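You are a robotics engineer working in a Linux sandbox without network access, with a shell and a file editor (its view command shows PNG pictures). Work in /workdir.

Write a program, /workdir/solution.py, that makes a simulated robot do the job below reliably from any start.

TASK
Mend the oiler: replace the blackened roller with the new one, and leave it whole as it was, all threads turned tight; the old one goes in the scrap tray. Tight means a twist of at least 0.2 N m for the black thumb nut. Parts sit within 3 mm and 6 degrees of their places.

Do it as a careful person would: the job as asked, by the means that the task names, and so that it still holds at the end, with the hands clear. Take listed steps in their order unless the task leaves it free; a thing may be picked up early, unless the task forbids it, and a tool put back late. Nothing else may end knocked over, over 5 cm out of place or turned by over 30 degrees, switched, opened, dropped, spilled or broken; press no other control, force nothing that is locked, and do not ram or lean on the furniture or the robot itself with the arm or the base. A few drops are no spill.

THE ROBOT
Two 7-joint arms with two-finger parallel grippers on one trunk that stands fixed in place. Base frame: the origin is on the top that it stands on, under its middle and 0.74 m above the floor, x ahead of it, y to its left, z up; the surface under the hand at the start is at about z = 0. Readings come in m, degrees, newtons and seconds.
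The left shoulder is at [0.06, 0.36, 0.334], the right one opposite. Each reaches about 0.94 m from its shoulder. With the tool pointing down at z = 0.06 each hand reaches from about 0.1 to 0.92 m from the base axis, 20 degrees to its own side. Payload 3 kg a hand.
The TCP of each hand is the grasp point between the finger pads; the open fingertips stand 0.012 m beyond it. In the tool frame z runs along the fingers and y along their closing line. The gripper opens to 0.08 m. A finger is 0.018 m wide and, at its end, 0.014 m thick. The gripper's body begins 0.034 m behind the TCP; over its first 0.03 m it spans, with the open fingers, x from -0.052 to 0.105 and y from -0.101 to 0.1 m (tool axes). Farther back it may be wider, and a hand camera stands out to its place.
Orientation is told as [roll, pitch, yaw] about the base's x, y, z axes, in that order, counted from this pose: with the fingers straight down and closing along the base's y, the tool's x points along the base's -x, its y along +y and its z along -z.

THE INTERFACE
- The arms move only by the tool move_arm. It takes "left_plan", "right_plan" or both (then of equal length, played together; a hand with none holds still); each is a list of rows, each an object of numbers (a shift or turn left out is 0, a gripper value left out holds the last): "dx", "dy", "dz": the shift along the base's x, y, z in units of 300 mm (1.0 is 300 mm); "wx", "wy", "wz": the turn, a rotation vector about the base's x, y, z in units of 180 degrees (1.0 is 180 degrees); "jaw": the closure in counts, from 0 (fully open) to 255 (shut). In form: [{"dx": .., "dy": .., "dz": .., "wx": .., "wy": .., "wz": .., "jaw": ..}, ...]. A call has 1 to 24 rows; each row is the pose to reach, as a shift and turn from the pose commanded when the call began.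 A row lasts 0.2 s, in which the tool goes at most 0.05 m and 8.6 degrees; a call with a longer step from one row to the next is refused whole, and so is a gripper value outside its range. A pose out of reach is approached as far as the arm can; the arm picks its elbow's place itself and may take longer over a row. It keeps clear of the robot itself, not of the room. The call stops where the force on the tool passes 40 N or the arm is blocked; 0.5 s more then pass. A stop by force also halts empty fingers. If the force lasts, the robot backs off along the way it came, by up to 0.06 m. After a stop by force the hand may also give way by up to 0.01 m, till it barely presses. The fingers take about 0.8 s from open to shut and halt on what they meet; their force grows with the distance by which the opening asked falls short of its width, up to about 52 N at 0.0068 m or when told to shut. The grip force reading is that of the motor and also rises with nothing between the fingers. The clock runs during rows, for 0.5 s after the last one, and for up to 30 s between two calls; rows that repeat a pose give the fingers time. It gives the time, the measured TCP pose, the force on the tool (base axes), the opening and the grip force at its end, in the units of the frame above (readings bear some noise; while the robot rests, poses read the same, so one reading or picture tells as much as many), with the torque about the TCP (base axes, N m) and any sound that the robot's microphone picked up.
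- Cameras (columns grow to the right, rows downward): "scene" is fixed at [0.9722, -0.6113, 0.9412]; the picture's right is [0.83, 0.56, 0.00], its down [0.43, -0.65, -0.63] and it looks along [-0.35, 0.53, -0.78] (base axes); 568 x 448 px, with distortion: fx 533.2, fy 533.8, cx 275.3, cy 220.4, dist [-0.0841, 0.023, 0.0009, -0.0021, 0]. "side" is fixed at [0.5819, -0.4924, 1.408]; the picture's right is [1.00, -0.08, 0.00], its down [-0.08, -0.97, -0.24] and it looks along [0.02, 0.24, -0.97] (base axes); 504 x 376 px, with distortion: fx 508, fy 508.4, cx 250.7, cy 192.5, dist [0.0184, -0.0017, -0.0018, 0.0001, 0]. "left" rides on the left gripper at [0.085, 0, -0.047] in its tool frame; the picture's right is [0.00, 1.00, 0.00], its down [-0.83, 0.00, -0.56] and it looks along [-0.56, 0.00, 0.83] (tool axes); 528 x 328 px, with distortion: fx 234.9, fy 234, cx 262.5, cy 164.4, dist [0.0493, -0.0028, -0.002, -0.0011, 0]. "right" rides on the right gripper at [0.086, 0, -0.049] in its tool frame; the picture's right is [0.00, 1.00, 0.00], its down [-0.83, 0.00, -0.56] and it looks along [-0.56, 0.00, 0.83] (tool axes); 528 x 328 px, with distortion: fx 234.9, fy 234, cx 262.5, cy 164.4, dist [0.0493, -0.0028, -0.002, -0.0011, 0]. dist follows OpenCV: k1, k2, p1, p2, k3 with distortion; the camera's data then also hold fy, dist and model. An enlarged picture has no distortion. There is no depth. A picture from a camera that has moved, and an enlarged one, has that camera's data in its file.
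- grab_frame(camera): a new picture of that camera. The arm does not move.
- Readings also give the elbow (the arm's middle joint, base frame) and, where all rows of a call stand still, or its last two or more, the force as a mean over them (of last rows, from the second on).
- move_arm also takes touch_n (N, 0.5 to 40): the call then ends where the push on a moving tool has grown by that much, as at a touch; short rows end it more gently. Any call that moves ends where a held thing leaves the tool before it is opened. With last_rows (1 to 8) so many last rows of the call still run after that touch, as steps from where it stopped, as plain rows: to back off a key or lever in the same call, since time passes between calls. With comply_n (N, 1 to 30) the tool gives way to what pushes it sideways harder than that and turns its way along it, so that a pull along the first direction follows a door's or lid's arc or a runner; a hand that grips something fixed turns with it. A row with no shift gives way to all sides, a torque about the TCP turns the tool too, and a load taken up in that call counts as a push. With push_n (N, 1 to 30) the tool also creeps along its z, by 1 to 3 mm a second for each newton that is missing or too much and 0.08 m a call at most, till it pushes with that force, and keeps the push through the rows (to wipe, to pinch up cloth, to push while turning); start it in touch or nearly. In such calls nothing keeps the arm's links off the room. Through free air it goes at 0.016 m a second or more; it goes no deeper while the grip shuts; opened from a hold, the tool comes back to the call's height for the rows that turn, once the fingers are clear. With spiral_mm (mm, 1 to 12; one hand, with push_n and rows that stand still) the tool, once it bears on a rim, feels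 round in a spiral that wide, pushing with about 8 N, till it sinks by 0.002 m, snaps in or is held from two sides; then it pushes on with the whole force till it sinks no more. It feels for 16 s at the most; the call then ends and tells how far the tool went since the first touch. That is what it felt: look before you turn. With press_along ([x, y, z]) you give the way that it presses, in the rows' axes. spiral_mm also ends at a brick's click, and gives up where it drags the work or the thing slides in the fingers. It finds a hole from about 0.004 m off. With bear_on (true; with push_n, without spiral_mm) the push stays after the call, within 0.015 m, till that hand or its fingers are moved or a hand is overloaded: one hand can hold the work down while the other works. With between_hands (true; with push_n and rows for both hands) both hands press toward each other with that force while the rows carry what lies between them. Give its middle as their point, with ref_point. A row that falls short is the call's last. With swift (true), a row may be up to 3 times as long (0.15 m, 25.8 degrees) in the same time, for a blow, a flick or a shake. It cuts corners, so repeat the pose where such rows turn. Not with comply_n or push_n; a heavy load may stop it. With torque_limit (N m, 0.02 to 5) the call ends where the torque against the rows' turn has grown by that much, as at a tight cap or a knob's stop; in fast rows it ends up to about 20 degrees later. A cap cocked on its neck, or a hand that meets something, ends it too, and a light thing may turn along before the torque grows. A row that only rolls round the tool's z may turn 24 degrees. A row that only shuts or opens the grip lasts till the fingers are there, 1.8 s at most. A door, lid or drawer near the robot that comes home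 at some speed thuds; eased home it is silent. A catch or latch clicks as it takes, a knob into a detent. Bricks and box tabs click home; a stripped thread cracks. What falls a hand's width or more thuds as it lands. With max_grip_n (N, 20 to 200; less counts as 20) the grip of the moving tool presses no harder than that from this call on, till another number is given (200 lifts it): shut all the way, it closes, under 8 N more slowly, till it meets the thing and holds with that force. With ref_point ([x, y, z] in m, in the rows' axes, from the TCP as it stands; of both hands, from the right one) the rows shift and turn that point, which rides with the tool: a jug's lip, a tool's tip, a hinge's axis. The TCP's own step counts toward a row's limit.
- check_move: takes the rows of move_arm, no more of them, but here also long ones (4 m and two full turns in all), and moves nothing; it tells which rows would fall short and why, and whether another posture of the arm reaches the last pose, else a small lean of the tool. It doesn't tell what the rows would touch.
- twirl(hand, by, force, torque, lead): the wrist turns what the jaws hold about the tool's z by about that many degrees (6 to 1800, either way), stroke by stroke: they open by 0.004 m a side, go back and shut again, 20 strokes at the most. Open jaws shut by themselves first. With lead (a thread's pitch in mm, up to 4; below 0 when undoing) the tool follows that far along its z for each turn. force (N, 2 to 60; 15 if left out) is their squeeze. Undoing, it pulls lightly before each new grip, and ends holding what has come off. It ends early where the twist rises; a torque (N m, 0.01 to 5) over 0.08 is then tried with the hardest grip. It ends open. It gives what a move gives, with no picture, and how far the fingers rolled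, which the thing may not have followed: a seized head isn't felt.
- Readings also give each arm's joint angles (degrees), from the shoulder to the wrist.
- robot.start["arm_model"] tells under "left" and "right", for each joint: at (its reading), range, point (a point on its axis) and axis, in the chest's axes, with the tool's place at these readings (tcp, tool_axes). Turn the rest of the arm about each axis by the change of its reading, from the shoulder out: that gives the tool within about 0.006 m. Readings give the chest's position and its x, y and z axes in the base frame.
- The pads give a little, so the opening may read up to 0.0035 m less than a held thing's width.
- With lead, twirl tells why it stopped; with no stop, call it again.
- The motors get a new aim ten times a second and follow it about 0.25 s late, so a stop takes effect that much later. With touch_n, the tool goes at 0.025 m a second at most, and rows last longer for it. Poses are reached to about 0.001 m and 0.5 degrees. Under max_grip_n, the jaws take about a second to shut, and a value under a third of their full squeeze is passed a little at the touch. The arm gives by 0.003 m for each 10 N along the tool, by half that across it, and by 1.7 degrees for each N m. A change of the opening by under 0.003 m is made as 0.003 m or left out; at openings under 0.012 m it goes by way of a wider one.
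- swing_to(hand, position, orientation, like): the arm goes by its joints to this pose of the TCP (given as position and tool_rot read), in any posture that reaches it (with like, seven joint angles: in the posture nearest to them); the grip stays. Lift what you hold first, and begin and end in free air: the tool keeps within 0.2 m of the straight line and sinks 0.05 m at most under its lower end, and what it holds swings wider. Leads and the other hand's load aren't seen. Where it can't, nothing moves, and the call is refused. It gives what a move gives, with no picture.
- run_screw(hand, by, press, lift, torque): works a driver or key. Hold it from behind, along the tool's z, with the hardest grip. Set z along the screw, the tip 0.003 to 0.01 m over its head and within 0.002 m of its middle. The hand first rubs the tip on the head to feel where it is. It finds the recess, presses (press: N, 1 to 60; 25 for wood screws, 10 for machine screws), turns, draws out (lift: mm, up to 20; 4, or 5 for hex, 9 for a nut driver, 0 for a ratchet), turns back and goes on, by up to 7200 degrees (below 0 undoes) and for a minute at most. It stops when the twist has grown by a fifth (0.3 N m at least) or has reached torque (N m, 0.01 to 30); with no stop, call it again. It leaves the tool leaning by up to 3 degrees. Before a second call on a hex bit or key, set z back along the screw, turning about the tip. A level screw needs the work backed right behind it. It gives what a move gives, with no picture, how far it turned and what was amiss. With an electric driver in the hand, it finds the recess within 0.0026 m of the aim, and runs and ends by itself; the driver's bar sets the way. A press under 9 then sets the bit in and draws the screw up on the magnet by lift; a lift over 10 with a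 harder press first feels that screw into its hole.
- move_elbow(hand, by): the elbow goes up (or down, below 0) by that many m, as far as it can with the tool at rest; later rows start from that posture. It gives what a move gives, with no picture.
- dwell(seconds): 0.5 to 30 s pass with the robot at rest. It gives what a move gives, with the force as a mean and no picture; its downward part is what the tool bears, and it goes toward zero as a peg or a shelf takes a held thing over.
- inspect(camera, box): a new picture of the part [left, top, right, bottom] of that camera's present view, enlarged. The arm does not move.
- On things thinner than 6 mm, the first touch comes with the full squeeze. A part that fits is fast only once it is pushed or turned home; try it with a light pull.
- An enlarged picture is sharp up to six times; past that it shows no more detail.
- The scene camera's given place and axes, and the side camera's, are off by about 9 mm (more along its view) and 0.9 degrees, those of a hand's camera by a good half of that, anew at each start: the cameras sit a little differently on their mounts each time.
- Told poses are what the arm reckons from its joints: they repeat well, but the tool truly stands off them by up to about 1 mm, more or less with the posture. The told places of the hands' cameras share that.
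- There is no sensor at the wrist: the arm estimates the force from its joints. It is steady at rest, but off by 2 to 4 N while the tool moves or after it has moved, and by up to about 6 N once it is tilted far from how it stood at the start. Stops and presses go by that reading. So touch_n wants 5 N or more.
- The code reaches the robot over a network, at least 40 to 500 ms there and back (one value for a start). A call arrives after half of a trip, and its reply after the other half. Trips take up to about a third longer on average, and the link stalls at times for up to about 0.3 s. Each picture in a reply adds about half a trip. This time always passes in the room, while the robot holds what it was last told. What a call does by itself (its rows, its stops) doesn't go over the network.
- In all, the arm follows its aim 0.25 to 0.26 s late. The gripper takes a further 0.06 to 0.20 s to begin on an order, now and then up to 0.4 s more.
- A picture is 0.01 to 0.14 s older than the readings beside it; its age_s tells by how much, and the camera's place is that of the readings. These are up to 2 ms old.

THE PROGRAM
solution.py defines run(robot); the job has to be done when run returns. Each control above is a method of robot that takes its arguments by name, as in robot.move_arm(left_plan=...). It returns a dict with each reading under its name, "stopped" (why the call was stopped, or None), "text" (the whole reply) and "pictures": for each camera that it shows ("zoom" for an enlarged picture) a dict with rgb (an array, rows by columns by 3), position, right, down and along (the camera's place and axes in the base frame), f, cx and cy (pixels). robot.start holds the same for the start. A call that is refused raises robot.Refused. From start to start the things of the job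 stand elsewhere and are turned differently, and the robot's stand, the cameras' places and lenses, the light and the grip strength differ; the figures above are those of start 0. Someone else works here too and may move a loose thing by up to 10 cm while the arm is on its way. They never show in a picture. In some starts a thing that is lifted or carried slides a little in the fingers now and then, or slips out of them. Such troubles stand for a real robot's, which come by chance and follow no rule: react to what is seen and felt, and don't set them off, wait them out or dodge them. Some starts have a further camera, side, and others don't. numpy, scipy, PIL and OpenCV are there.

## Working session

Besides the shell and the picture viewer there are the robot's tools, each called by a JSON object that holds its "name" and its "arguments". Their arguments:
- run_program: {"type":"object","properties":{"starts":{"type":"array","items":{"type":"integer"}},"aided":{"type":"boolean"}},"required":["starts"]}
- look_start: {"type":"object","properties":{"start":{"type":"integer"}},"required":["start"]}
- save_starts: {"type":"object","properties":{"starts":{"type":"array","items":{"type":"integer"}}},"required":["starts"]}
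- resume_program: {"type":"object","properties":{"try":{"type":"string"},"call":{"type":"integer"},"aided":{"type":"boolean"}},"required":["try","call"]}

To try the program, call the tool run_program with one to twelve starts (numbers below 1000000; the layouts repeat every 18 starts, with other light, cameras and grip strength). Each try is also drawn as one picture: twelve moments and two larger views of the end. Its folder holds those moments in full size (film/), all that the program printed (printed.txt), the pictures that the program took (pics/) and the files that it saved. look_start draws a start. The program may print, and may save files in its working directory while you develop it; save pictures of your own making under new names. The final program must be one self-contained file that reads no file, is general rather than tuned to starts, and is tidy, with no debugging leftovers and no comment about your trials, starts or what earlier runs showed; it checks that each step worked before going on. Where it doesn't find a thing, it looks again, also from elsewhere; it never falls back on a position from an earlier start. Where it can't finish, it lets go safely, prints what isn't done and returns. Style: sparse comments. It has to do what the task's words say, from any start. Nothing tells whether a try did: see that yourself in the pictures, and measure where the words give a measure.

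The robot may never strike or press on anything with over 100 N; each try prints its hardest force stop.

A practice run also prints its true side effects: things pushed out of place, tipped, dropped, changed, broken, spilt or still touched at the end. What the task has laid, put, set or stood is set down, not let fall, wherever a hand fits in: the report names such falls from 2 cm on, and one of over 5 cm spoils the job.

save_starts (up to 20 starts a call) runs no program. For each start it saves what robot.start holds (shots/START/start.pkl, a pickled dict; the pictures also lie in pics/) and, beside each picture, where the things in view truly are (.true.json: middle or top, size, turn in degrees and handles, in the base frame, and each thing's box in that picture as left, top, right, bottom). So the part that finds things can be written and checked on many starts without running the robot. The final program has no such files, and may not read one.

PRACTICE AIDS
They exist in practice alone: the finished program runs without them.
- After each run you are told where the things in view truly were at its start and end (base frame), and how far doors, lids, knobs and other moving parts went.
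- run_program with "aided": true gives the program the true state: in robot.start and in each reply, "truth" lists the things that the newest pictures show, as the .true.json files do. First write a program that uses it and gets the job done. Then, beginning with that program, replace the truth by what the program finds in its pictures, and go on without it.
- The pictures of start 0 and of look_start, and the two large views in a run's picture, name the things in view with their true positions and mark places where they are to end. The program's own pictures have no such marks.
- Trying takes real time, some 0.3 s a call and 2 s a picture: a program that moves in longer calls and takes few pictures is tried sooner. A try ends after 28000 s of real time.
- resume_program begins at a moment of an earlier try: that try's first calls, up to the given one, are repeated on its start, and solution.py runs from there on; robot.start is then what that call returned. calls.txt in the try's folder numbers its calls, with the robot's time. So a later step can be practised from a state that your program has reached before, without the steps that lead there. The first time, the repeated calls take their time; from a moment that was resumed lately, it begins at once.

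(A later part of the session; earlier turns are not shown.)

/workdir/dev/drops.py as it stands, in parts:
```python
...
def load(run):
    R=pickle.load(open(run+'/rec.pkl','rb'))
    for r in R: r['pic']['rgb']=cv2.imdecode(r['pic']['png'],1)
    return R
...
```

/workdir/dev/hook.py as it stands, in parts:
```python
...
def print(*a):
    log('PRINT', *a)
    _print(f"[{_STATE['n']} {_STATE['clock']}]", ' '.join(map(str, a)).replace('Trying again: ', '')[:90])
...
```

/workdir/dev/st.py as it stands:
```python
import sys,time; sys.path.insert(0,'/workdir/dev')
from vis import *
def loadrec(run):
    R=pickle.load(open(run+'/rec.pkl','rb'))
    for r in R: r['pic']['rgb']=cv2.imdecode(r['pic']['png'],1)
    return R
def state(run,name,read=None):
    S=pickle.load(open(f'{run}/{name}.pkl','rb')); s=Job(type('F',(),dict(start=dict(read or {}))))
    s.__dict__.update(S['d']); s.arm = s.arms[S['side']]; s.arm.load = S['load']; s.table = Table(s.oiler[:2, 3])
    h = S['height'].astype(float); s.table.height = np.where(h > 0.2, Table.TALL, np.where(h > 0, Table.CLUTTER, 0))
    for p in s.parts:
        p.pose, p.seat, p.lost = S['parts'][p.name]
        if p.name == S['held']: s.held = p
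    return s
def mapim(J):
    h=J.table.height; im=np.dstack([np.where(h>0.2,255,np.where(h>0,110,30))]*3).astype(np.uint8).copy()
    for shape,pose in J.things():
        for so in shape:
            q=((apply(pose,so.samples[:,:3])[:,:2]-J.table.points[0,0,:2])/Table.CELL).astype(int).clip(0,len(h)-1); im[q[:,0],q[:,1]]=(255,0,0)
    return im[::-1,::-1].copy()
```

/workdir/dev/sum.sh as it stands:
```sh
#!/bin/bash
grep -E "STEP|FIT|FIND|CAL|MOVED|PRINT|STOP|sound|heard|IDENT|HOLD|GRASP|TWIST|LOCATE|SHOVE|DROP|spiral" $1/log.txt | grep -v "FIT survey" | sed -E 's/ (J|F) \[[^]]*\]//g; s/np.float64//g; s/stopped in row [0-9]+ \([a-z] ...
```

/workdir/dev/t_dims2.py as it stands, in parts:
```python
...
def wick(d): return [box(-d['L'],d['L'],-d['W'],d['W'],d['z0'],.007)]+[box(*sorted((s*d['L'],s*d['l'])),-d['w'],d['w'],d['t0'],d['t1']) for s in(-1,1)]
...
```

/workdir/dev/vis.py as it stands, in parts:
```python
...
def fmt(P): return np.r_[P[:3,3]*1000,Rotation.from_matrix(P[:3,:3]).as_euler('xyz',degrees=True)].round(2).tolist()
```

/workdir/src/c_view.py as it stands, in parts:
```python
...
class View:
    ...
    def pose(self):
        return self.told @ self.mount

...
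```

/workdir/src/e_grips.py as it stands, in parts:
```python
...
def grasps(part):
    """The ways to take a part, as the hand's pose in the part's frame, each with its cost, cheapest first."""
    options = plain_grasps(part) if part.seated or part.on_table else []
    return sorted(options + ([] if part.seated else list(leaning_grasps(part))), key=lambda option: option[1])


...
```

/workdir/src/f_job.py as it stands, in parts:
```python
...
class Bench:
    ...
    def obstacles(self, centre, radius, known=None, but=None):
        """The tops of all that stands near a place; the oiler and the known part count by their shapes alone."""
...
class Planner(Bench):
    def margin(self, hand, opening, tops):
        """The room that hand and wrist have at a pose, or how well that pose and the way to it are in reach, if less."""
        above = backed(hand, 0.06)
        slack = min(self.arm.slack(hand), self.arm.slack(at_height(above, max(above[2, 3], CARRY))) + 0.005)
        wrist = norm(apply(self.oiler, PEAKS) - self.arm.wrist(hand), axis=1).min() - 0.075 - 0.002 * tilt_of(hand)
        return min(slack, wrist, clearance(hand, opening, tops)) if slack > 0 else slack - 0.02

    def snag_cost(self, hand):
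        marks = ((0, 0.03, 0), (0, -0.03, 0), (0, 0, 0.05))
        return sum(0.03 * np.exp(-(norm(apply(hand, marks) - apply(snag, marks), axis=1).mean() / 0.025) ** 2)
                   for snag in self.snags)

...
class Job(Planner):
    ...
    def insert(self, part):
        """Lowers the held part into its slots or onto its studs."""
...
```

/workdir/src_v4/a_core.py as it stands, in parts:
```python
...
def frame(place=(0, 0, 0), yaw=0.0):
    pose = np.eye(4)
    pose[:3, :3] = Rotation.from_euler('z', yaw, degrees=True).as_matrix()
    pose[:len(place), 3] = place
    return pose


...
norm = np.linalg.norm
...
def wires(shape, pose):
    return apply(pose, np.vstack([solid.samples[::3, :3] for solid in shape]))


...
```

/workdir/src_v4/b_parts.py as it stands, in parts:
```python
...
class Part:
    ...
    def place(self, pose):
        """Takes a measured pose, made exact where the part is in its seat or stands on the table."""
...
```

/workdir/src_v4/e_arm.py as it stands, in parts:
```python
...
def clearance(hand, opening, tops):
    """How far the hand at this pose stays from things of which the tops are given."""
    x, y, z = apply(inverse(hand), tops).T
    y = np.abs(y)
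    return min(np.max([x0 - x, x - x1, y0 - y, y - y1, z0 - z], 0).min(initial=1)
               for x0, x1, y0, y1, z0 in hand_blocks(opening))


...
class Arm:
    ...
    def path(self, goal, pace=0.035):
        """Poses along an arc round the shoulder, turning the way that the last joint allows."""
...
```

```bash
cd /workdir; dev/sum.sh runs/031_start120 | cut -c1-220 | head -120; tail -32 runs/031_start120/log.txt | cut -c1-170
```

```text
STEP 8 wick bar put_in call 0
LOCATE wick bar call 0
   IDENT wick bar 0.57 [565.4, -3.9, 42.6, 145.3, 1.8, 22.6] tilt 145 err [-5.3, 22.9, -10.0] -2.4 true [0.566, 0.006, 0.015] 90
   IDENT wick bar 0.74 [569.9, -0.7, 14.9, -90.8, 4.0, 24.5] tilt 91 err [0.8, 0.2, -0.2] -0.5 true [0.566, 0.006, 0.015] 90
   GRASP wick bar [-0.1, -1.0, 9.0, 90.0, 0.0, -15.0] hand [566.2, 7.5, 15.7, -0.8, -11.0, 24.7]
   HOLD wick bar [0.9, -0.1, -0.4, -0.0, 0.8, -1.2] err [1.6, 0.8, -1.8] -1.4 true [0.286, 0.275, 0.165] 90
LOCATE wick bar call 32
   IDENT wick bar 0.72 [289.8, 268.4, 11.6, -91.1, -0.0, 24.8] tilt 91 err [0.7, 0.5, -0.1] -0.2 true [0.286, 0.275, 0.012] 90
   GRASP wick bar [-40.0, -2.7, 9.0, 90.0, 0.0, 0.0] hand [249.7, 259.8, 14.2, -1.1, -0.0, 24.8]
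PRINT Trying again: the fingers did not get all the way down
LOCATE wick bar call 50
   IDENT wick bar 0.74 [289.8, 268.4, 12.1, -91.3, 0.3, 24.6] tilt 91 err [0.7, 0.1, -0.0] -0.4 true [0.286, 0.275, 0.012] 90
   GRASP wick bar [20.0, -2.7, 8.9, 90.0, 0.0, 0.0] hand [304.2, 285.0, 14.5, -1.3, 0.3, 24.6]
   HOLD wick bar [0.4, 1.5, 0.7, -0.0, -3.3, -0.1] err [0.8, 0.6, -0.6] -0.6 true [0.305, 0.177, 0.162] 90
LOCATE wick bar call 75
   IDENT wick bar 0.75 [309.0, 185.3, 11.2, -90.3, 0.1, 160.1] tilt 90 err [-0.4, 0.8, -0.4] 0.1 true [0.306, 0.178, 0.012] 90
   GRASP wick bar [40.0, -5.9, 9.0, 90.0, -0.0, 45.0] hand [268.3, 190.4, 17.0, -0.4, 45.1, 159.9]
PRINT Trying again: the fingers did not get all the way down
LOCATE wick bar call 93
   IDENT wick bar 0.74 [309.0, 185.3, 11.9, -90.9, 0.2, 160.1] tilt 91 err [-0.3, 0.2, -0.4] 0.1 true [0.306, 0.178, 0.012] 90
   GRASP wick bar [-10.0, -2.4, 9.0, 90.0, 0.0, 0.0] hand [315.3, 173.5, 14.2, -0.9, 0.2, 160.1]
   HOLD wick bar [1.4, 1.1, -3.1, 0.0, 1.0, -0.1] err [1.2, 3.0, -0.7] -0.1 true [0.276, 0.278, 0.163] 90
LOCATE wick bar call 114
   IDENT wick bar 0.75 [279.7, 285.7, 11.3, -90.7, 0.0, 160.1] tilt 91 err [0.0, 0.8, -0.6] 0.1 true [0.277, 0.278, 0.012] 90
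   GRASP wick bar [20.0, -6.1, 8.9, 90.0, -0.0, 45.0] hand [257.9, 284.0, 17.2, -1.0, 45.0, 159.4]
PRINT Trying again: the fingers did not get all the way down
LOCATE wick bar call 132
   IDENT wick bar 0.74 [279.8, 285.7, 12.0, -90.9, -0.0, 160.0] tilt 91 err [0.0, 0.1, -0.7] 0.0 true [0.277, 0.278, 0.012] 90
   GRASP wick bar [-30.0, -2.6, 9.0, 90.0, 0.0, 0.0] hand [304.9, 267.0, 14.5, -0.9, -0.0, 160.0]
   HOLD wick bar [2.0, 1.6, 1.0, 0.0, -5.2, -0.5] err [2.0, -3.2, -0.4] -0.4 true [0.257, 0.18, 0.162] 89
LOCATE wick bar call 153
   IDENT wick bar 0.75 [260.0, 187.7, 11.8, -91.2, 0.4, 160.5] tilt 91 err [-0.2, 0.4, -0.8] -0.5 true [0.257, 0.18, 0.012] 90
   GRASP wick bar [40.0, -6.3, 8.9, 90.0, -0.0, 45.0] hand [219.3, 192.5, 17.6, -1.7, 45.4, 159.3]
PRINT Trying again: the fingers did not get all the way down
LOCATE wick bar call 171
   IDENT wick bar 0.74 [260.0, 187.8, 11.4, -91.1, 0.3, 160.4] tilt 91 err [-0.2, 0.7, -0.8] -0.6 true [0.257, 0.18, 0.012] 90
   GRASP wick bar [-40.0, -2.3, 9.0, 90.0, 0.0, 0.0] hand [294.7, 165.9, 13.8, -1.1, 0.3, 160.4]
   HOLD wick bar [3.2, 1.7, -1.2, 0.0, 0.4, -0.6] err [3.1, 2.6, -0.6] -0.2 true [0.248, 0.288, 0.163] 90
LOCATE wick bar call 194
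   IDENT wick bar 0.82 [251.2, 296.6, 11.8, -91.3, -0.4, 159.8] tilt 91 err [-0.4, 0.4, -0.7] -0.2 true [0.248, 0.289, 0.012] 90
   GRASP wick bar [30.0, -5.9, 8.9, 90.0, -0.0, 45.0] hand [219.9, 298.5, 17.6, -1.8, 44.6, 158.5]
PRINT Trying again: the fingers did not get all the way down
LOCATE wick bar call 213
   IDENT wick bar 0.75 [250.9, 296.5, 11.4, -90.9, 0.4, 160.1] tilt 91 err [-0.2, 0.7, -0.5] 0.1 true [0.248, 0.289, 0.012] 90
   GRASP wick bar [-40.0, -2.1, 9.0, 90.0, 0.0, 0.0] hand [285.5, 274.4, 13.6, -0.9, 0.4, 160.1]
   HOLD wick bar [-1.1, 0.7, 5.9, -0.1, 11.5, -0.6] err [-1.7, 2.9, -1.9] -0.4 true [0.248, 0.183, 0.163] 90
LOCATE wick bar call 234
   IDENT wick bar 0.74 [250.1, 190.0, 11.4, -90.6, 0.3, 159.1] tilt 91 err [-0.3, 0.7, -0.2] 0.1 true [0.247, 0.183, 0.012] 90
   GRASP wick bar [-40.0, -2.1, 9.0, 90.0, 0.0, 0.0] hand [284.2, 167.3, 13.6, -0.6, 0.3, 159.1]
   HOLD wick bar [0.8, 1.7, 1.5, -0.0, -3.6, -0.2] err [1.4, -3.8, 0.0] -0.1 true [0.362, -0.331, 0.164] 90
257 1232.1 put_in>park>set_down>lower [0.3458, -0.2949, 0.0136] [-0.2, 0.3, -65.9] Tz 0.01 op 0.015 47.2 STOP  touch
LOCATE wick bar call 259
   IDENT wick bar 0.75 [356.0, -334.1, 12.0, 91.1, -0.1, 114.2] tilt 91 err [-0.4, -0.1, 0.7] 0.2 true [0.362, -0.331, 0.012] 90
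   GRASP wick bar [-10.0, -2.7, 8.9, 90.0, 0.0, 0.0] hand [360.1, -321.3, 14.5, -1.1, 0.1, -65.8]
   HOLD wick bar [1.1, 1.1, -0.1, 0.0, -2.4, -0.3] err [1.1, -0.2, -1.5] -0.4 true [0.394, -0.376, 0.161] 90
281 1296.4 put_in>park>set_down>lower [0.3905, -0.3851, 0.0151] [0.1, 0.1, 69.2] Tz 0.08 op 0.015 47.3 STOP  touch
LOCATE wick bar call 283
   IDENT wick bar 0.73 [400.8, -379.1, 11.7, -91.2, -0.2, 69.3] tilt 91 err [-0.1, 0.5, -0.9] 0.3 true [0.393, -0.376, 0.012] 90
   GRASP wick bar [0.0, -2.7, 8.9, 90.0, 0.0, 0.0] hand [392.4, -375.9, 14.2, -1.2, -0.2, 69.3]
   HOLD wick bar [1.1, 0.5, -3.7, -0.0, 2.6, -0.7] err [1.3, 3.6, -0.3] -0.2 true [0.286, 0.125, 0.162] 90
LOCATE wick bar call 305
   IDENT wick bar 0.73 [289.2, 118.8, 11.8, -90.9, -0.2, 23.1] tilt 91 err [0.5, 0.3, 0.5] 0.1 true [0.286, 0.125, 0.012] 90
   GRASP wick bar [40.0, -5.8, 8.9, 90.0, 0.0, 45.0] hand [322.5, 142.8, 17.6, -1.3, 44.7, 22.2]
   SHOVE wick bar ([314.3, 100.9, 18.8, 0.0, 17.6, 117.3], [-0.071, 0.071, 0.0])
PRINT Trying again: the wick bar first had to be pushed into the open
LOCATE wick bar call 325
   IDENT wick bar 0.72 [248.9, 187.3, 12.4, -91.4, -0.1, 27.4] tilt 91 err [0.4, -0.2, -0.2] 0.4 true [0.245, 0.194, 0.012] 90
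   GRASP wick bar [40.0, -6.3, 8.8, 90.0, -0.0, 45.0] hand [280.3, 213.7, 18.5, -2.0, 44.9, 26.0]
   SHOVE wick bar ([162.8, 180.2, 20.3, -0.0, -20.8, 64.6], [0.05, -0.0, -0.0])
PRINT Trying again: the wick bar first had to be pushed into the open
LOCATE wick bar call 345
   IDENT wick bar 0.7 [268.1, 185.8, 10.4, -80.5, 0.2, 41.3] tilt 81 err [0.4, 0.3, 0.0] 0.3 true [0.263, 0.191, 0.012] 81
   GRASP wick bar [-0.0, -6.8, 10.1, 90.0, 0.0, 0.0] hand [262.3, 192.5, 18.8, 9.5, 0.2, 41.3]
362 1531.8 put_in>park>travel>go [0.3311, 0.141, 0.1652] [0.4, 0.3, 131.6] Tz 0.1 op 0.0 36.7 STOP  the held thing left the tool
PRINT Trying again: the part slipped out of the fingers
LOCATE wick bar call 363
   IDENT wick bar 0.71 [296.8, 129.3, 11.4, 91.0, -0.1, 120.5] tilt 91 err [-0.0, -0.7, 0.3] -0.5 true [0.303, 0.133, 0.012] 90
   GRASP wick bar [-40.0, 5.7, 8.9, 90.0, -0.0, 155.0] hand [324.9, 99.4, 16.9, -1.1, -24.9, -59.0]
  File "solution.py", line 1000, in check_hold
    pose, support = best_of(fit(views, shape, hand @ turned(pitch=pitch), spread_of((0.007, 0.001, 0.007), turn), 5)
                    ~~~~~~~^^^^^^^^^^^^^^^^^^^^^^^^^^^^^^^^^^^^^^^^^^^^^^^^^^^^^^^^^^^^^^^^^^^^^^^^^^^^^^^^^^^^^^^^^
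                            for pitch in pitches)
                            ^^^^^^^^^^^^^^^^^^^^^
  File "solution.py", line 427, in best_of
    return max(sightings, key=lambda sighting: sighting[1], default=(None, 0))
  File "solution.py", line 1000, in <genexpr>
    pose, support = best_of(fit(views, shape, hand @ turned(pitch=pitch), spread_of((0.007, 0.001, 0.007), turn), 5)
                            ~~~^^^^^^^^^^^^^^^^^^^^^^^^^^^^^^^^^^^^^^^^^^^^^^^^^^^^^^^^^^^^^^^^^^^^^^^^^^^^^^^^^^^^^
  File "solution.py", line 1475, in fit
    p, q = _fit(views, shape, guess, spread, tries)
           ~~~~^^^^^^^^^^^^^^^^^^^^^^^^^^^^^^^^^^^^
  File "solution.py", line 432, in fit
    starts = [guess, *search(views, shape, guess, spread, tries)]
             ^^^^^^^^^^^^^^^^^^^^^^^^^^^^^^^^^^^^^^^^^^^^^^^^^^^^
  File "solution.py", line 404, in search
    probe = Probe(views, shape, pose, 40, len(views))
  File "solution.py", line 350, in __init__
    keep = view.sees(apply(pose, points))
  File "solution.py", line 336, in sees
    seen = self.shows(self.project(points)[None])[0]
           ~~~~~~~~~~^^^^^^^^^^^^^^^^^^^^^^^^^^^^
  File "solution.py", line 333, in shows
    return self.sample(self.usable, pixels, cv2.INTER_NEAREST) > 0
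           ~~~~~~~~~~~^^^^^^^^^^^^^^^^^^^^^^^^^^^^^^^^^^^^^^^^
  File "solution.py", line 330, in sample
    return cv2.remap(image, pixels.astype(np.float32), None, how)
           ~~~~~~~~~^^^^^^^^^^^^^^^^^^^^^^^^^^^^^^^^^^^^^^^^^^^^^
cv2.error: OpenCV(4.12.0) /io/opencv/modules/imgproc/src/imgwarp.cpp:1703: error: (-215:Assertion failed) !_map1.empty() in function 'remap'
```

```bash
cd /workdir; grep -n "^4[2-9] \|^8[6-9] \|^9[0-2] \|^12[6-9] \|^13[01] \|^16[5-9] \|^170 \|^20[6-9] \|^21[0-2] " runs/031_start120/log.txt | cut -d: -f2- | cut -c1-330; grep -h -i "short" runs/0[23]*/log.txt | sed 's/.*\] *//' | cut -c1-150 | sed 's/[0-9.]\+/N/g' | sort | uniq -c | sort -rn | head
```

```text
42 703.5 put_in>pick>take>hover>travel>go [0.2608, 0.2618, 0.1779] [-0.9, -0.1, 89.0] F [-0.2, 0.3, -0.1] Tz 0.01 op 0.033 0.1 J [-87, -30, 157, 103, 14, 50, -25] 
43 705.1 put_in>pick>take>hover>travel>go [0.2551, 0.2604, 0.1719] [-0.6, -0.3, 59.2] F [0.5, 1.4, -0.4] Tz 0.04 op 0.033 0.0 J [-92, -29, 163, 104, 10, 48, 7]  right hand out of reach, approached as far as the arm can: row 5 (row 5: the arm would meet the other arm; short by 0.003 m and 11.0 degrees)
44 706.4 put_in>pick>take>hover>grip [0.2551, 0.2604, 0.1719] [-0.6, -0.2, 59.2] F [0.3, 1.7, -0.6] Tz 0.04 op 0.036 0.0 J [-92, -29, 163, 104, 10, 48, 7] 
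45 707.2 put_in>pick>take>hover>go [0.2551, 0.2604, 0.1719] [-0.6, -0.2, 59.2] F [0.5, 1.8, -0.3] Tz 0.05 op 0.036 0.1 J [-92, -29, 163, 104, 10, 48, 7]  right hand out of reach, approached as far as the arm can: row 1 (row 1: the arm would meet the other arm; short by 0.022 m and 7.0 degrees)
46 708.0 put_in>pick>take>descend>settle>go [0.2551, 0.2604, 0.1719] [-0.6, -0.2, 59.2] F [0.2, 1.8, -0.5] Tz 0.02 op 0.036 0.1 J [-92, -29, 163, 104, 10, 48, 7]  right hand out of reach, approached as far as the arm can: row 1 (row 1: the arm would meet the other arm; short by 0.022 m and 7.0 degrees)
47 708.9 put_in>pick>take>descend>settle>go [0.2551, 0.2604, 0.1719] [-0.6, -0.2, 59.2] F [0.5, 1.6, -0.6] Tz 0.04 op 0.036 0.0 J [-92, -29, 163, 104, 10, 48, 7]  right hand out of reach, approached as far as the arm can: row 1 (row 1: the arm would meet the other arm; short by 0.022 m and 7.0 degrees)
48 709.7 put_in>pick>take>descend>settle>go [0.2551, 0.2604, 0.1719] [-0.6, -0.2, 59.2] F [0.6, 1.7, -0.4] Tz 0.03 op 0.036 0.2 J [-92, -29, 163, 104, 10, 48, 7]  right hand out of reach, approached as far as the arm can: row 1 (row 1: the arm would meet the other arm; short by 0.022 m and 7.0 degrees)
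49 710.5 put_in>pick>take>descend>go [0.2551, 0.2604, 0.1719] [-0.6, -0.2, 59.2] F [0.4, 1.6, -0.5] Tz 0.03 op 0.036 0.1 J [-92, -29, 163, 104, 10, 48, 7]  right hand out of reach, approached as far as the arm can: row 1 (row 1: the arm would meet the other arm; short by 0.022 m and 7.0 degrees)
86 818.2 put_in>pick>take>hover>travel>go [0.2636, 0.1967, 0.1827] [-0.4, 27.3, 87.6] F [-0.4, 0.0, 1.5] Tz 0.1 op 0.033 0.0 J [-84, -36, 151, 91, 7, 82, -22]  right hand out of reach, approached as far as the arm can: row 1 (row 1: the arm would meet the other arm; short by 0.003 m and 7.0 degrees)
87 819.0 put_in>pick>take>hover>grip [0.2636, 0.1967, 0.1826] [-0.4, 27.3, 87.6] F [-0.4, -0.1, 1.3] Tz 0.09 op 0.036 0.0 J [-84, -36, 151, 91, 7, 82, -22] 
88 819.8 put_in>pick>take>hover>go [0.2636, 0.1967, 0.1826] [-0.4, 27.3, 87.6] F [-0.6, 0.1, 1.6] Tz 0.11 op 0.036 0.1 J [-84, -36, 151, 91, 7, 82, -22]  right hand out of reach, approached as far as the arm can: row 1 (row 1: the arm would meet the other arm; short by 0.012 m and 7.0 degrees)
89 820.7 put_in>pick>take>descend>settle>go [0.2636, 0.1967, 0.1826] [-0.4, 27.3, 87.6] F [-0.5, 0.3, 1.6] Tz 0.08 op 0.036 0.0 J [-84, -36, 151, 91, 7, 82, -22]  right hand out of reach, approached as far as the arm can: row 1 (row 1: the arm would meet the other arm; short by 0.012 m and 7.0 degrees)
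90 821.5 put_in>pick>take>descend>settle>go [0.2636, 0.1967, 0.1826] [-0.4, 27.3, 87.6] F [-0.6, 0.2, 1.5] Tz 0.12 op 0.036 0.0 J [-84, -36, 151, 91, 7, 82, -22]  right hand out of reach, approached as far as the arm can: row 1 (row 1: the arm would meet the other arm; short by 0.012 m and 7.0 degrees)
91 822.3 put_in>pick>take>descend>settle>go [0.2636, 0.1967, 0.1826] [-0.4, 27.3, 87.6] F [-0.6, 0.2, 1.5] Tz 0.09 op 0.036 0.0 J [-84, -36, 151, 91, 7, 82, -22]  right hand out of reach, approached as far as the arm can: row 1 (row 1: the arm would meet the other arm; short by 0.012 m and 7.0 degrees)
92 823.1 put_in>pick>take>descend>go [0.2636, 0.1967, 0.1826] [-0.4, 27.3, 87.6] F [-0.6, 0.1, 1.5] Tz 0.11 op 0.036 0.1 J [-84, -36, 151, 91, 7, 82, -22]  right hand out of reach, approached as far as the arm can: row 1 (row 1: the arm would meet the other arm; short by 0.012 m and 7.0 degrees)
126 920.4 put_in>pick>take>hover>grip [0.2493, 0.2928, 0.1882] [-0.5, 21.8, 67.5] F [-0.4, 0.5, 0.1] Tz 0.14 op 0.036 0.1 J [-81, -56, 136, 64, 33, 95, -9] 
127 921.2 put_in>pick>take>hover>go [0.2493, 0.2928, 0.1882] [-0.5, 21.8, 67.5] F [-0.3, 0.7, 0.1] Tz 0.15 op 0.036 0.0 J [-81, -56, 136, 64, 33, 95, -9]  right hand out of reach, approached as far as the arm can: row 1 (row 1: the arm would meet the other arm; short by 0.009 m and 7.0 degrees)
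128 922.1 put_in>pick>take>descend>settle>go [0.2493, 0.2928, 0.1882] [-0.5, 21.8, 67.5] F [-0.5, 0.7, 0.2] Tz 0.13 op 0.036 0.1 J [-81, -56, 136, 64, 33, 95, -9]  right hand out of reach, approached as far as the arm can: row 1 (row 1: the arm would meet the other arm; short by 0.009 m and 7.0 degrees)
129 922.9 put_in>pick>take>descend>settle>go [0.2493, 0.2928, 0.1882] [-0.5, 21.8, 67.5] F [-0.5, 0.7, 0.2] Tz 0.17 op 0.036 0.1 J [-81, -56, 136, 64, 33, 95, -9]  right hand out of reach, approached as far as the arm can: row 1 (row 1: the arm would meet the other arm; short by 0.009 m and 7.0 degrees)
130 923.7 put_in>pick>take>descend>settle>go [0.2493, 0.2928, 0.1882] [-0.5, 21.8, 67.5] F [-0.4, 0.8, 0.1] Tz 0.15 op 0.036 0.0 J [-81, -56, 136, 64, 33, 95, -9]  right hand out of reach, approached as far as the arm can: row 1 (row 1: the arm would meet the other arm; short by 0.009 m and 7.0 degrees)
131 924.5 put_in>pick>take>descend>go [0.2493, 0.2928, 0.1882] [-0.5, 21.8, 67.5] F [-0.4, 0.4, 0.3] Tz 0.16 op 0.036 0.0 J [-81, -56, 136, 64, 33, 95, -9]  right hand out of reach, approached as far as the arm can: row 1 (row 1: the arm would meet the other arm; short by 0.009 m and 7.0 degrees)
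165 1024.2 put_in>pick>take>hover>grip [0.2229, 0.197, 0.1888] [-0.7, 21.8, 66.9] F [-0.5, 0.9, 1.3] Tz 0.09 op 0.036 0.1 J [-83, -30, 152, 99, 14, 76, -3] 
166 1025.0 put_in>pick>take>hover>go [0.2229, 0.197, 0.1888] [-0.7, 21.8, 66.9] F [-0.7, 0.7, 1.1] Tz 0.05 op 0.036 0.0 J [-83, -30, 152, 99, 14, 76, -3]  right hand out of reach, approached as far as the arm can: row 1 (row 1: the arm would meet the other arm; short by 0.01 m and 7.0 degrees)
167 1025.8 put_in>pick>take>descend>settle>go [0.2229, 0.197, 0.1888] [-0.7, 21.8, 66.9] F [-0.3, 1.0, 1.2] Tz 0.07 op 0.036 0.1 J [-83, -30, 152, 99, 14, 76, -3]  right hand out of reach, approached as far as the arm can: row 1 (row 1: the arm would meet the other arm; short by 0.01 m and 7.0 degrees)
168 1026.6 put_in>pick>take>descend>settle>go [0.2229, 0.197, 0.1888] [-0.7, 21.8, 66.9] F [-0.4, 0.7, 1.3] Tz 0.07 op 0.036 0.0 J [-83, -30, 152, 99, 14, 76, -3]  right hand out of reach, approached as far as the arm can: row 1 (row 1: the arm would meet the other arm; short by 0.01 m and 7.0 degrees)
169 1027.5 put_in>pick>take>descend>settle>go [0.2229, 0.197, 0.1888] [-0.7, 21.8, 66.9] F [-0.4, 0.9, 1.3] Tz 0.06 op 0.036 0.1 J [-83, -30, 152, 99, 14, 76, -3]  right hand out of reach, approached as far as the arm can: row 1 (row 1: the arm would meet the other arm; short by 0.01 m and 7.0 degrees)
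170 1028.3 put_in>pick>take>descend>go [0.2229, 0.197, 0.1888] [-0.7, 21.8, 66.9] F [-0.3, 0.9, 1.4] Tz 0.05 op 0.036 0.0 J [-83, -30, 152, 99, 14, 76, -3]  right hand out of reach, approached as far as the arm can: row 1 (row 1: the arm would meet the other arm; short by 0.01 m and 7.0 degrees)
206 1114.5 put_in>pick>take>hover>travel>go [0.252, 0.2944, 0.2101] [0.3, 0.1, -135.1] F [-0.5, 1.5, -0.4] Tz 0.07 op 0.033 0.0 J [-92, -31, 163, 94, 10, 56, -157]  right hand out of reach, approached as far as the arm can: row 1 (row 1: the arm would meet the other arm; short by 0.006 m and 6.0 degrees)
207 1115.9 put_in>pick>take>hover>grip [0.2519, 0.2944, 0.21] [0.3, 0.1, -135.1] F [-0.4, 1.4, -0.4] Tz 0.09 op 0.036 0.0 J [-92, -31, 163, 94, 10, 56, -157] 
208 1116.7 put_in>pick>take>hover>go [0.2519, 0.2944, 0.21] [0.3, 0.1, -135.1] F [-0.3, 1.5, -0.5] Tz 0.09 op 0.036 0.0 J [-92, -31, 163, 94, 10, 56, -157]  right hand out of reach, approached as far as the arm can: row 1 (row 1: the arm would meet the other arm; short by 0.012 m and 6.0 degrees)
209 1117.5 put_in>pick>take>descend>settle>go [0.2519, 0.2944, 0.21] [0.3, 0.1, -135.1] F [-0.4, 1.5, -0.6] Tz 0.09 op 0.036 0.1 J [-92, -31, 163, 94, 10, 56, -157]  right hand out of reach, approached as far as the arm can: row 1 (row 1: the arm would meet the other arm; short by 0.012 m and 6.0 degrees)
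210 1118.3 put_in>pick>take>descend>settle>go [0.2519, 0.2944, 0.21] [0.3, 0.1, -135.1] F [-0.4, 1.6, -0.5] Tz 0.08 op 0.036 0.0 J [-92, -31, 163, 94, 10, 56, -157]  right hand out of reach, approached as far as the arm can: row 1 (row 1: the arm would meet the other arm; short by 0.012 m and 6.0 degrees)
211 1119.1 put_in>pick>take>descend>settle>go [0.2519, 0.2944, 0.21] [0.3, 0.1, -135.1] F [-0.3, 1.5, -0.7] Tz 0.09 op 0.036 0.0 J [-92, -31, 163, 94, 10, 56, -157]  right hand out of reach, approached as far as the arm can: row 1 (row 1: the arm would meet the other arm; short by 0.012 m and 6.0 degrees)
212 1120.0 put_in>pick>take>descend>go [0.2519, 0.2944, 0.21] [0.3, 0.1, -135.1] F [-0.5, 1.4, -0.5] Tz 0.06 op 0.036 0.1 J [-92, -31, 163, 94, 10, 56, -157]  right hand out of reach, approached as far as the arm can: row 1 (row 1: the arm would meet the other arm; short by 0.012 m and 6.0 degrees)
    199 right hand out of reach, approached as far as the arm can: row N (row N: the arm would meet the robot's body; short by N m and N degrees)
     43 right hand out of reach, approached as far as the arm can: row N (row N: the arm would meet the other arm; short by N m and N degrees)
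     26 right hand out of reach, approached as far as the arm can: row N (row N: the arm is stretched; short by N m and N degrees)
     10 right hand out of reach, approached as far as the arm can: row N (row N: joint N, N at its end (N is at the shoulder); short by N m and N degree
      1 right hand out of reach, approached as far as the arm can: row N (row N: joint N at its end (N is at the shoulder); short by N m and N degrees
      1 STOP stopped in row N (right hand): the held thing left the tool; the commanded pose is now the measured one right hand out of reach, approached as fa
```

View /workdir/runs/031_start120/film.png

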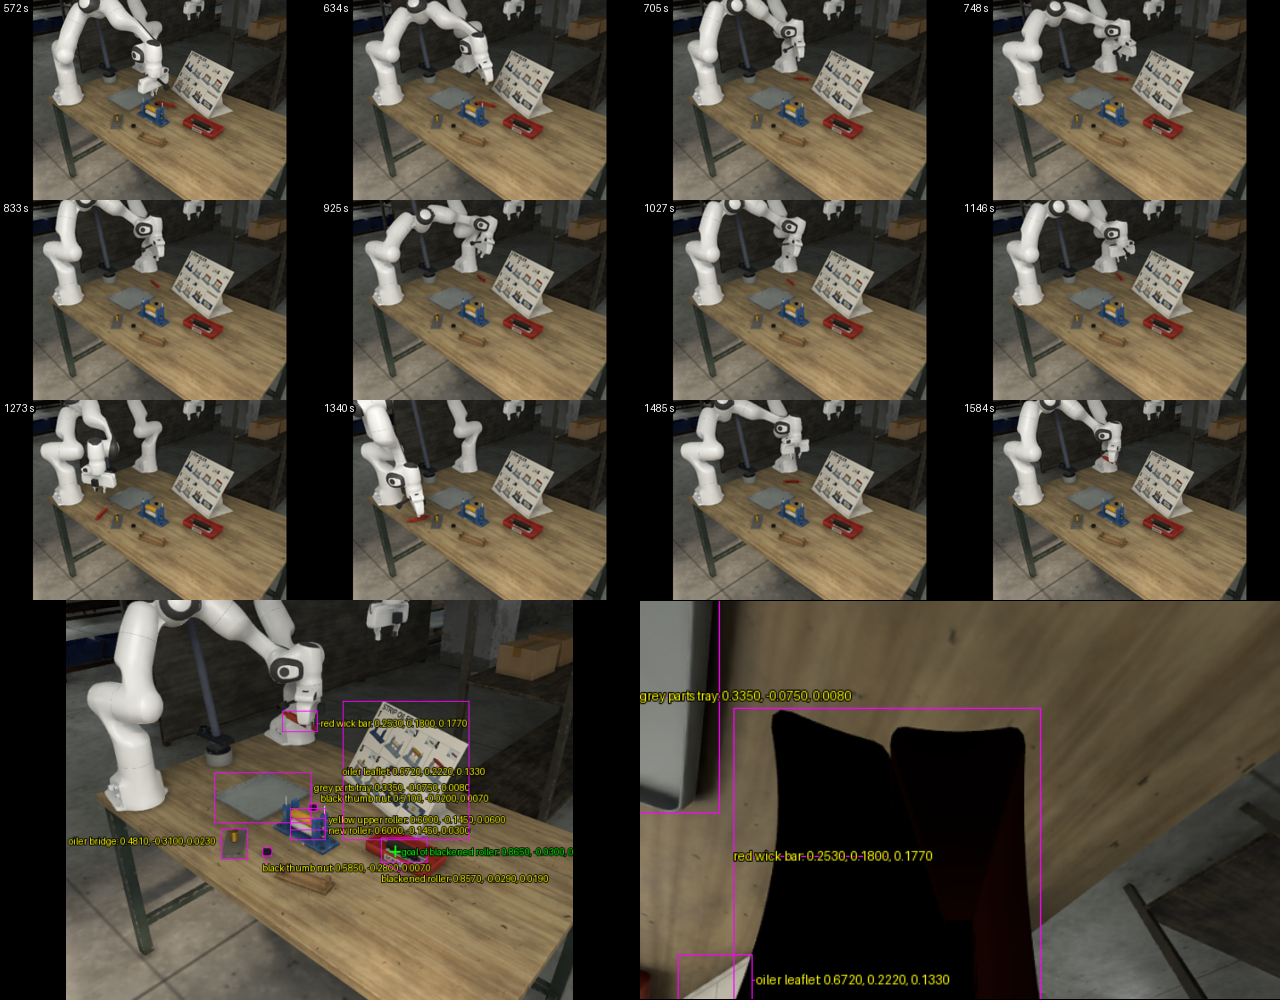

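```bash
cd /workdir; grep -n "^37[0-9] \|^380 " runs/031_start120/log.txt | cut -d: -f2- | cut -c1-200; cat > /tmp/t.py <<'E'
import sys; sys.path.insert(0,'/workdir/dev')
from st import *
R=loadrec('/workdir/runs/031_start120')
r=[r for r in R if r['n']<372][-1]
J=state('/workdir/runs/031_start120','stateL363',r['read'])
P=frame((0.2968,0.1293,0.0114)); P[:3,:3]=Rotation.from_euler('xyz',[91,-0.1,120.5],degrees=True).as_matrix(); J.wick.place(P); part=J.wick
tops=J.obstacles(part.pose[:2,3],0.17,part)
out=[]
for g,c in grasps(part):
    h=part.pose@g; here=J.margin(h,part.opening,tops)
    out.append((10*min(here,0.003)+np.clip(here,0,0.006)-c-J.snag_cost(h),here,c,J.snag_cost(h),clearance(h,part.opening,wires(part.shape,part.pose)),fmt(h)))
out.sort(key=lambda o:-o[0])
for o in out[:8]: print(np.round(o[:5],4),o[5])
cv2.imwrite('/tmp/a.png',cv2.resize(mapim(J),None,fx=2,fy=2,interpolation=0)[...,::-1])
E
python3 /tmp/t.py
python3 - <<'E'
import glob,json,numpy as np,pickle
for s in range(18):
    ts={}
    for f in glob.glob(f'/workdir/shots/{s}/**/*.true.json',recursive=True):
        d=json.load(open(f)); d=d if isinstance(d,list) else d.get('things',d)
        for t in d:
            if 'centre' in t: ts[t['name']]=t['centre']
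    if not ts: continue
    o=ts.get('oiler bridge'); sign=1 if o[1]>0 else -1
    col=np.array([0.06,-0.36*sign])
    print(s,o[:2],[ (k[:3],round(float(np.linalg.norm(np.array(ts[k][:2])-col)),2)) for k in ('new roller','scrap tray') if k in ts])
E
grep -h "robot's body" runs/02[4-9]*/log.txt runs/03*/log.txt | cut -c1-120 | awk 'NR%12==1' | head -20
```

```text
370 LOOK locate>examine>circle>look
371 1548.6 locate>examine>circle>travel>go [0.338, 0.147, 0.3002] [0.0, 0.1, -29.1] F [0.8, 0.4, -0.5] Tz -0.06 op 0.036 0.0 J [-45, -43, 92, 112, 46, 73, 60] 
372 LOOK locate>examine>circle>look
373 1568.4 put_in>pick>take>hover>travel>go [0.3149, 0.1175, 0.1643] [-1.2, -24.9, -58.7] F [0.5, 1.0, -0.2] Tz 0.07 op 0.036 0.0 J [-49, -48, 110, 116, 27, 64, 106] 
374 1569.2 put_in>pick>take>hover>grip [0.3149, 0.1174, 0.1643] [-1.2, -24.9, -58.7] F [0.3, 0.8, -0.5] Tz 0.06 op 0.036 0.0 J [-49, -48, 110, 116, 27, 64, 106] 
375 1571.0 put_in>pick>take>hover>go [0.315, 0.1176, 0.062] [-1.3, -25.1, -59.2] F [-0.9, -1.6, -0.3] Tz 0.19 op 0.036 0.1 J [-61, -51, 126, 115, 26, 53, 111] 
376 1574.3 put_in>pick>take>descend>lower [0.3247, 0.0997, 0.0173] [-1.3, -25.1, -59.1] F [-0.4, -0.1, 0.8] Tz 0.27 op 0.036 0.0 J [-68, -52, 134, 116, 24, 46, 112] 
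377 1575.5 put_in>pick>take>grip [0.3247, 0.0997, 0.0174] [-1.3, -25.2, -59.2] F [-0.5, -0.2, 0.8] Tz 0.25 op 0.015 47.1 J [-68, -52, 134, 116, 24, 46, 112] 
378 1578.0 put_in>pick>take>lift>rise>go [0.3245, 0.0997, 0.1653] [-1.3, -25.0, -59.0] F [0.1, -0.8, -1.2] Tz 0.09 op 0.015 46.8 J [-50, -45, 110, 118, 24, 62, 106] 
379 1583.7 put_in>park>travel>go [0.2861, 0.2001, 0.1645] [0.2, -0.2, 30.8] F [-0.9, 0.7, 0.2] Tz 0.04 op 0.015 46.6 J [-73, -28, 139, 114, 26, 46, 20] 
380 LOOK put_in>park>check_hold>look
[-0.3672 -0.0341  0.025   0.0015 -0.002 ] [324.85, 99.4, 16.93, -1.1, -24.9, -59.03]
[-0.3673 -0.034   0.0262  0.0015 -0.0072] [324.85, 99.4, 20.41, -1.15, -29.89, -58.92]
[-0.3673 -0.034   0.0262  0.0015 -0.0072] [324.85, 99.4, 20.41, -1.15, -29.89, -58.92]
[-0.3676 -0.0342  0.0244  0.0014  0.0059] [324.85, 99.4, 16.52, -1.06, -19.9, -59.14]
[-0.3677 -0.0341  0.0255  0.0015 -0.002 ] [324.85, 99.4, 16.93, -1.1, -24.9, -59.03]
[-0.3678 -0.0343  0.0238  0.0013  0.0091] [324.85, 99.4, 16.0, -1.03, -14.9, -59.23]
[-0.3679 -0.0344  0.0232  0.0011  0.0091] [324.85, 99.4, 15.37, -1.02, -9.9, -59.32]
[-0.368  -0.0344  0.0226  0.0009  0.0091] [324.85, 99.4, 14.64, -1.0, -4.9, -59.41]
0 [0.6, -0.145] [('new', 0.88)]
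1 [0.6, 0.145] [('new', 0.67), ('scr', 0.48)]
2 [0.5, -0.145] [('new', 0.88), ('scr', 0.81)]
3 [0.6, 0.145] [('new', 0.71), ('scr', 0.54)]
4 [0.6, -0.145] [('new', 0.66)]
5 [0.5, -0.145] [('new', 0.84), ('scr', 0.81)]
6 [0.5, -0.145] [('new', 0.77), ('scr', 0.81)]
7 [0.6, -0.145] [('new', 0.85)]
8 [0.55, -0.145] [('new', 0.77), ('scr', 0.85)]
9 [0.5, -0.145] [('new', 0.67), ('scr', 0.81)]
10 [0.5, -0.145] [('new', 0.82)]
11 [0.45, -0.145] [('new', 0.88), ('scr', 0.76)]
12 [0.6, -0.145] [('new', 1.03)]
13 [0.6, -0.145] [('new', 0.71)]
14 [0.495, 0.15] [('new', 0.78), ('scr', 0.84)]
15 [0.6, -0.145] [('new', 0.82), ('scr', 0.85)]
16 [0.5, -0.145] [('new', 0.81), ('scr', 0.81)]
17 [0.5, -0.145] [('new', 1.02), ('scr', 0.81)]
```

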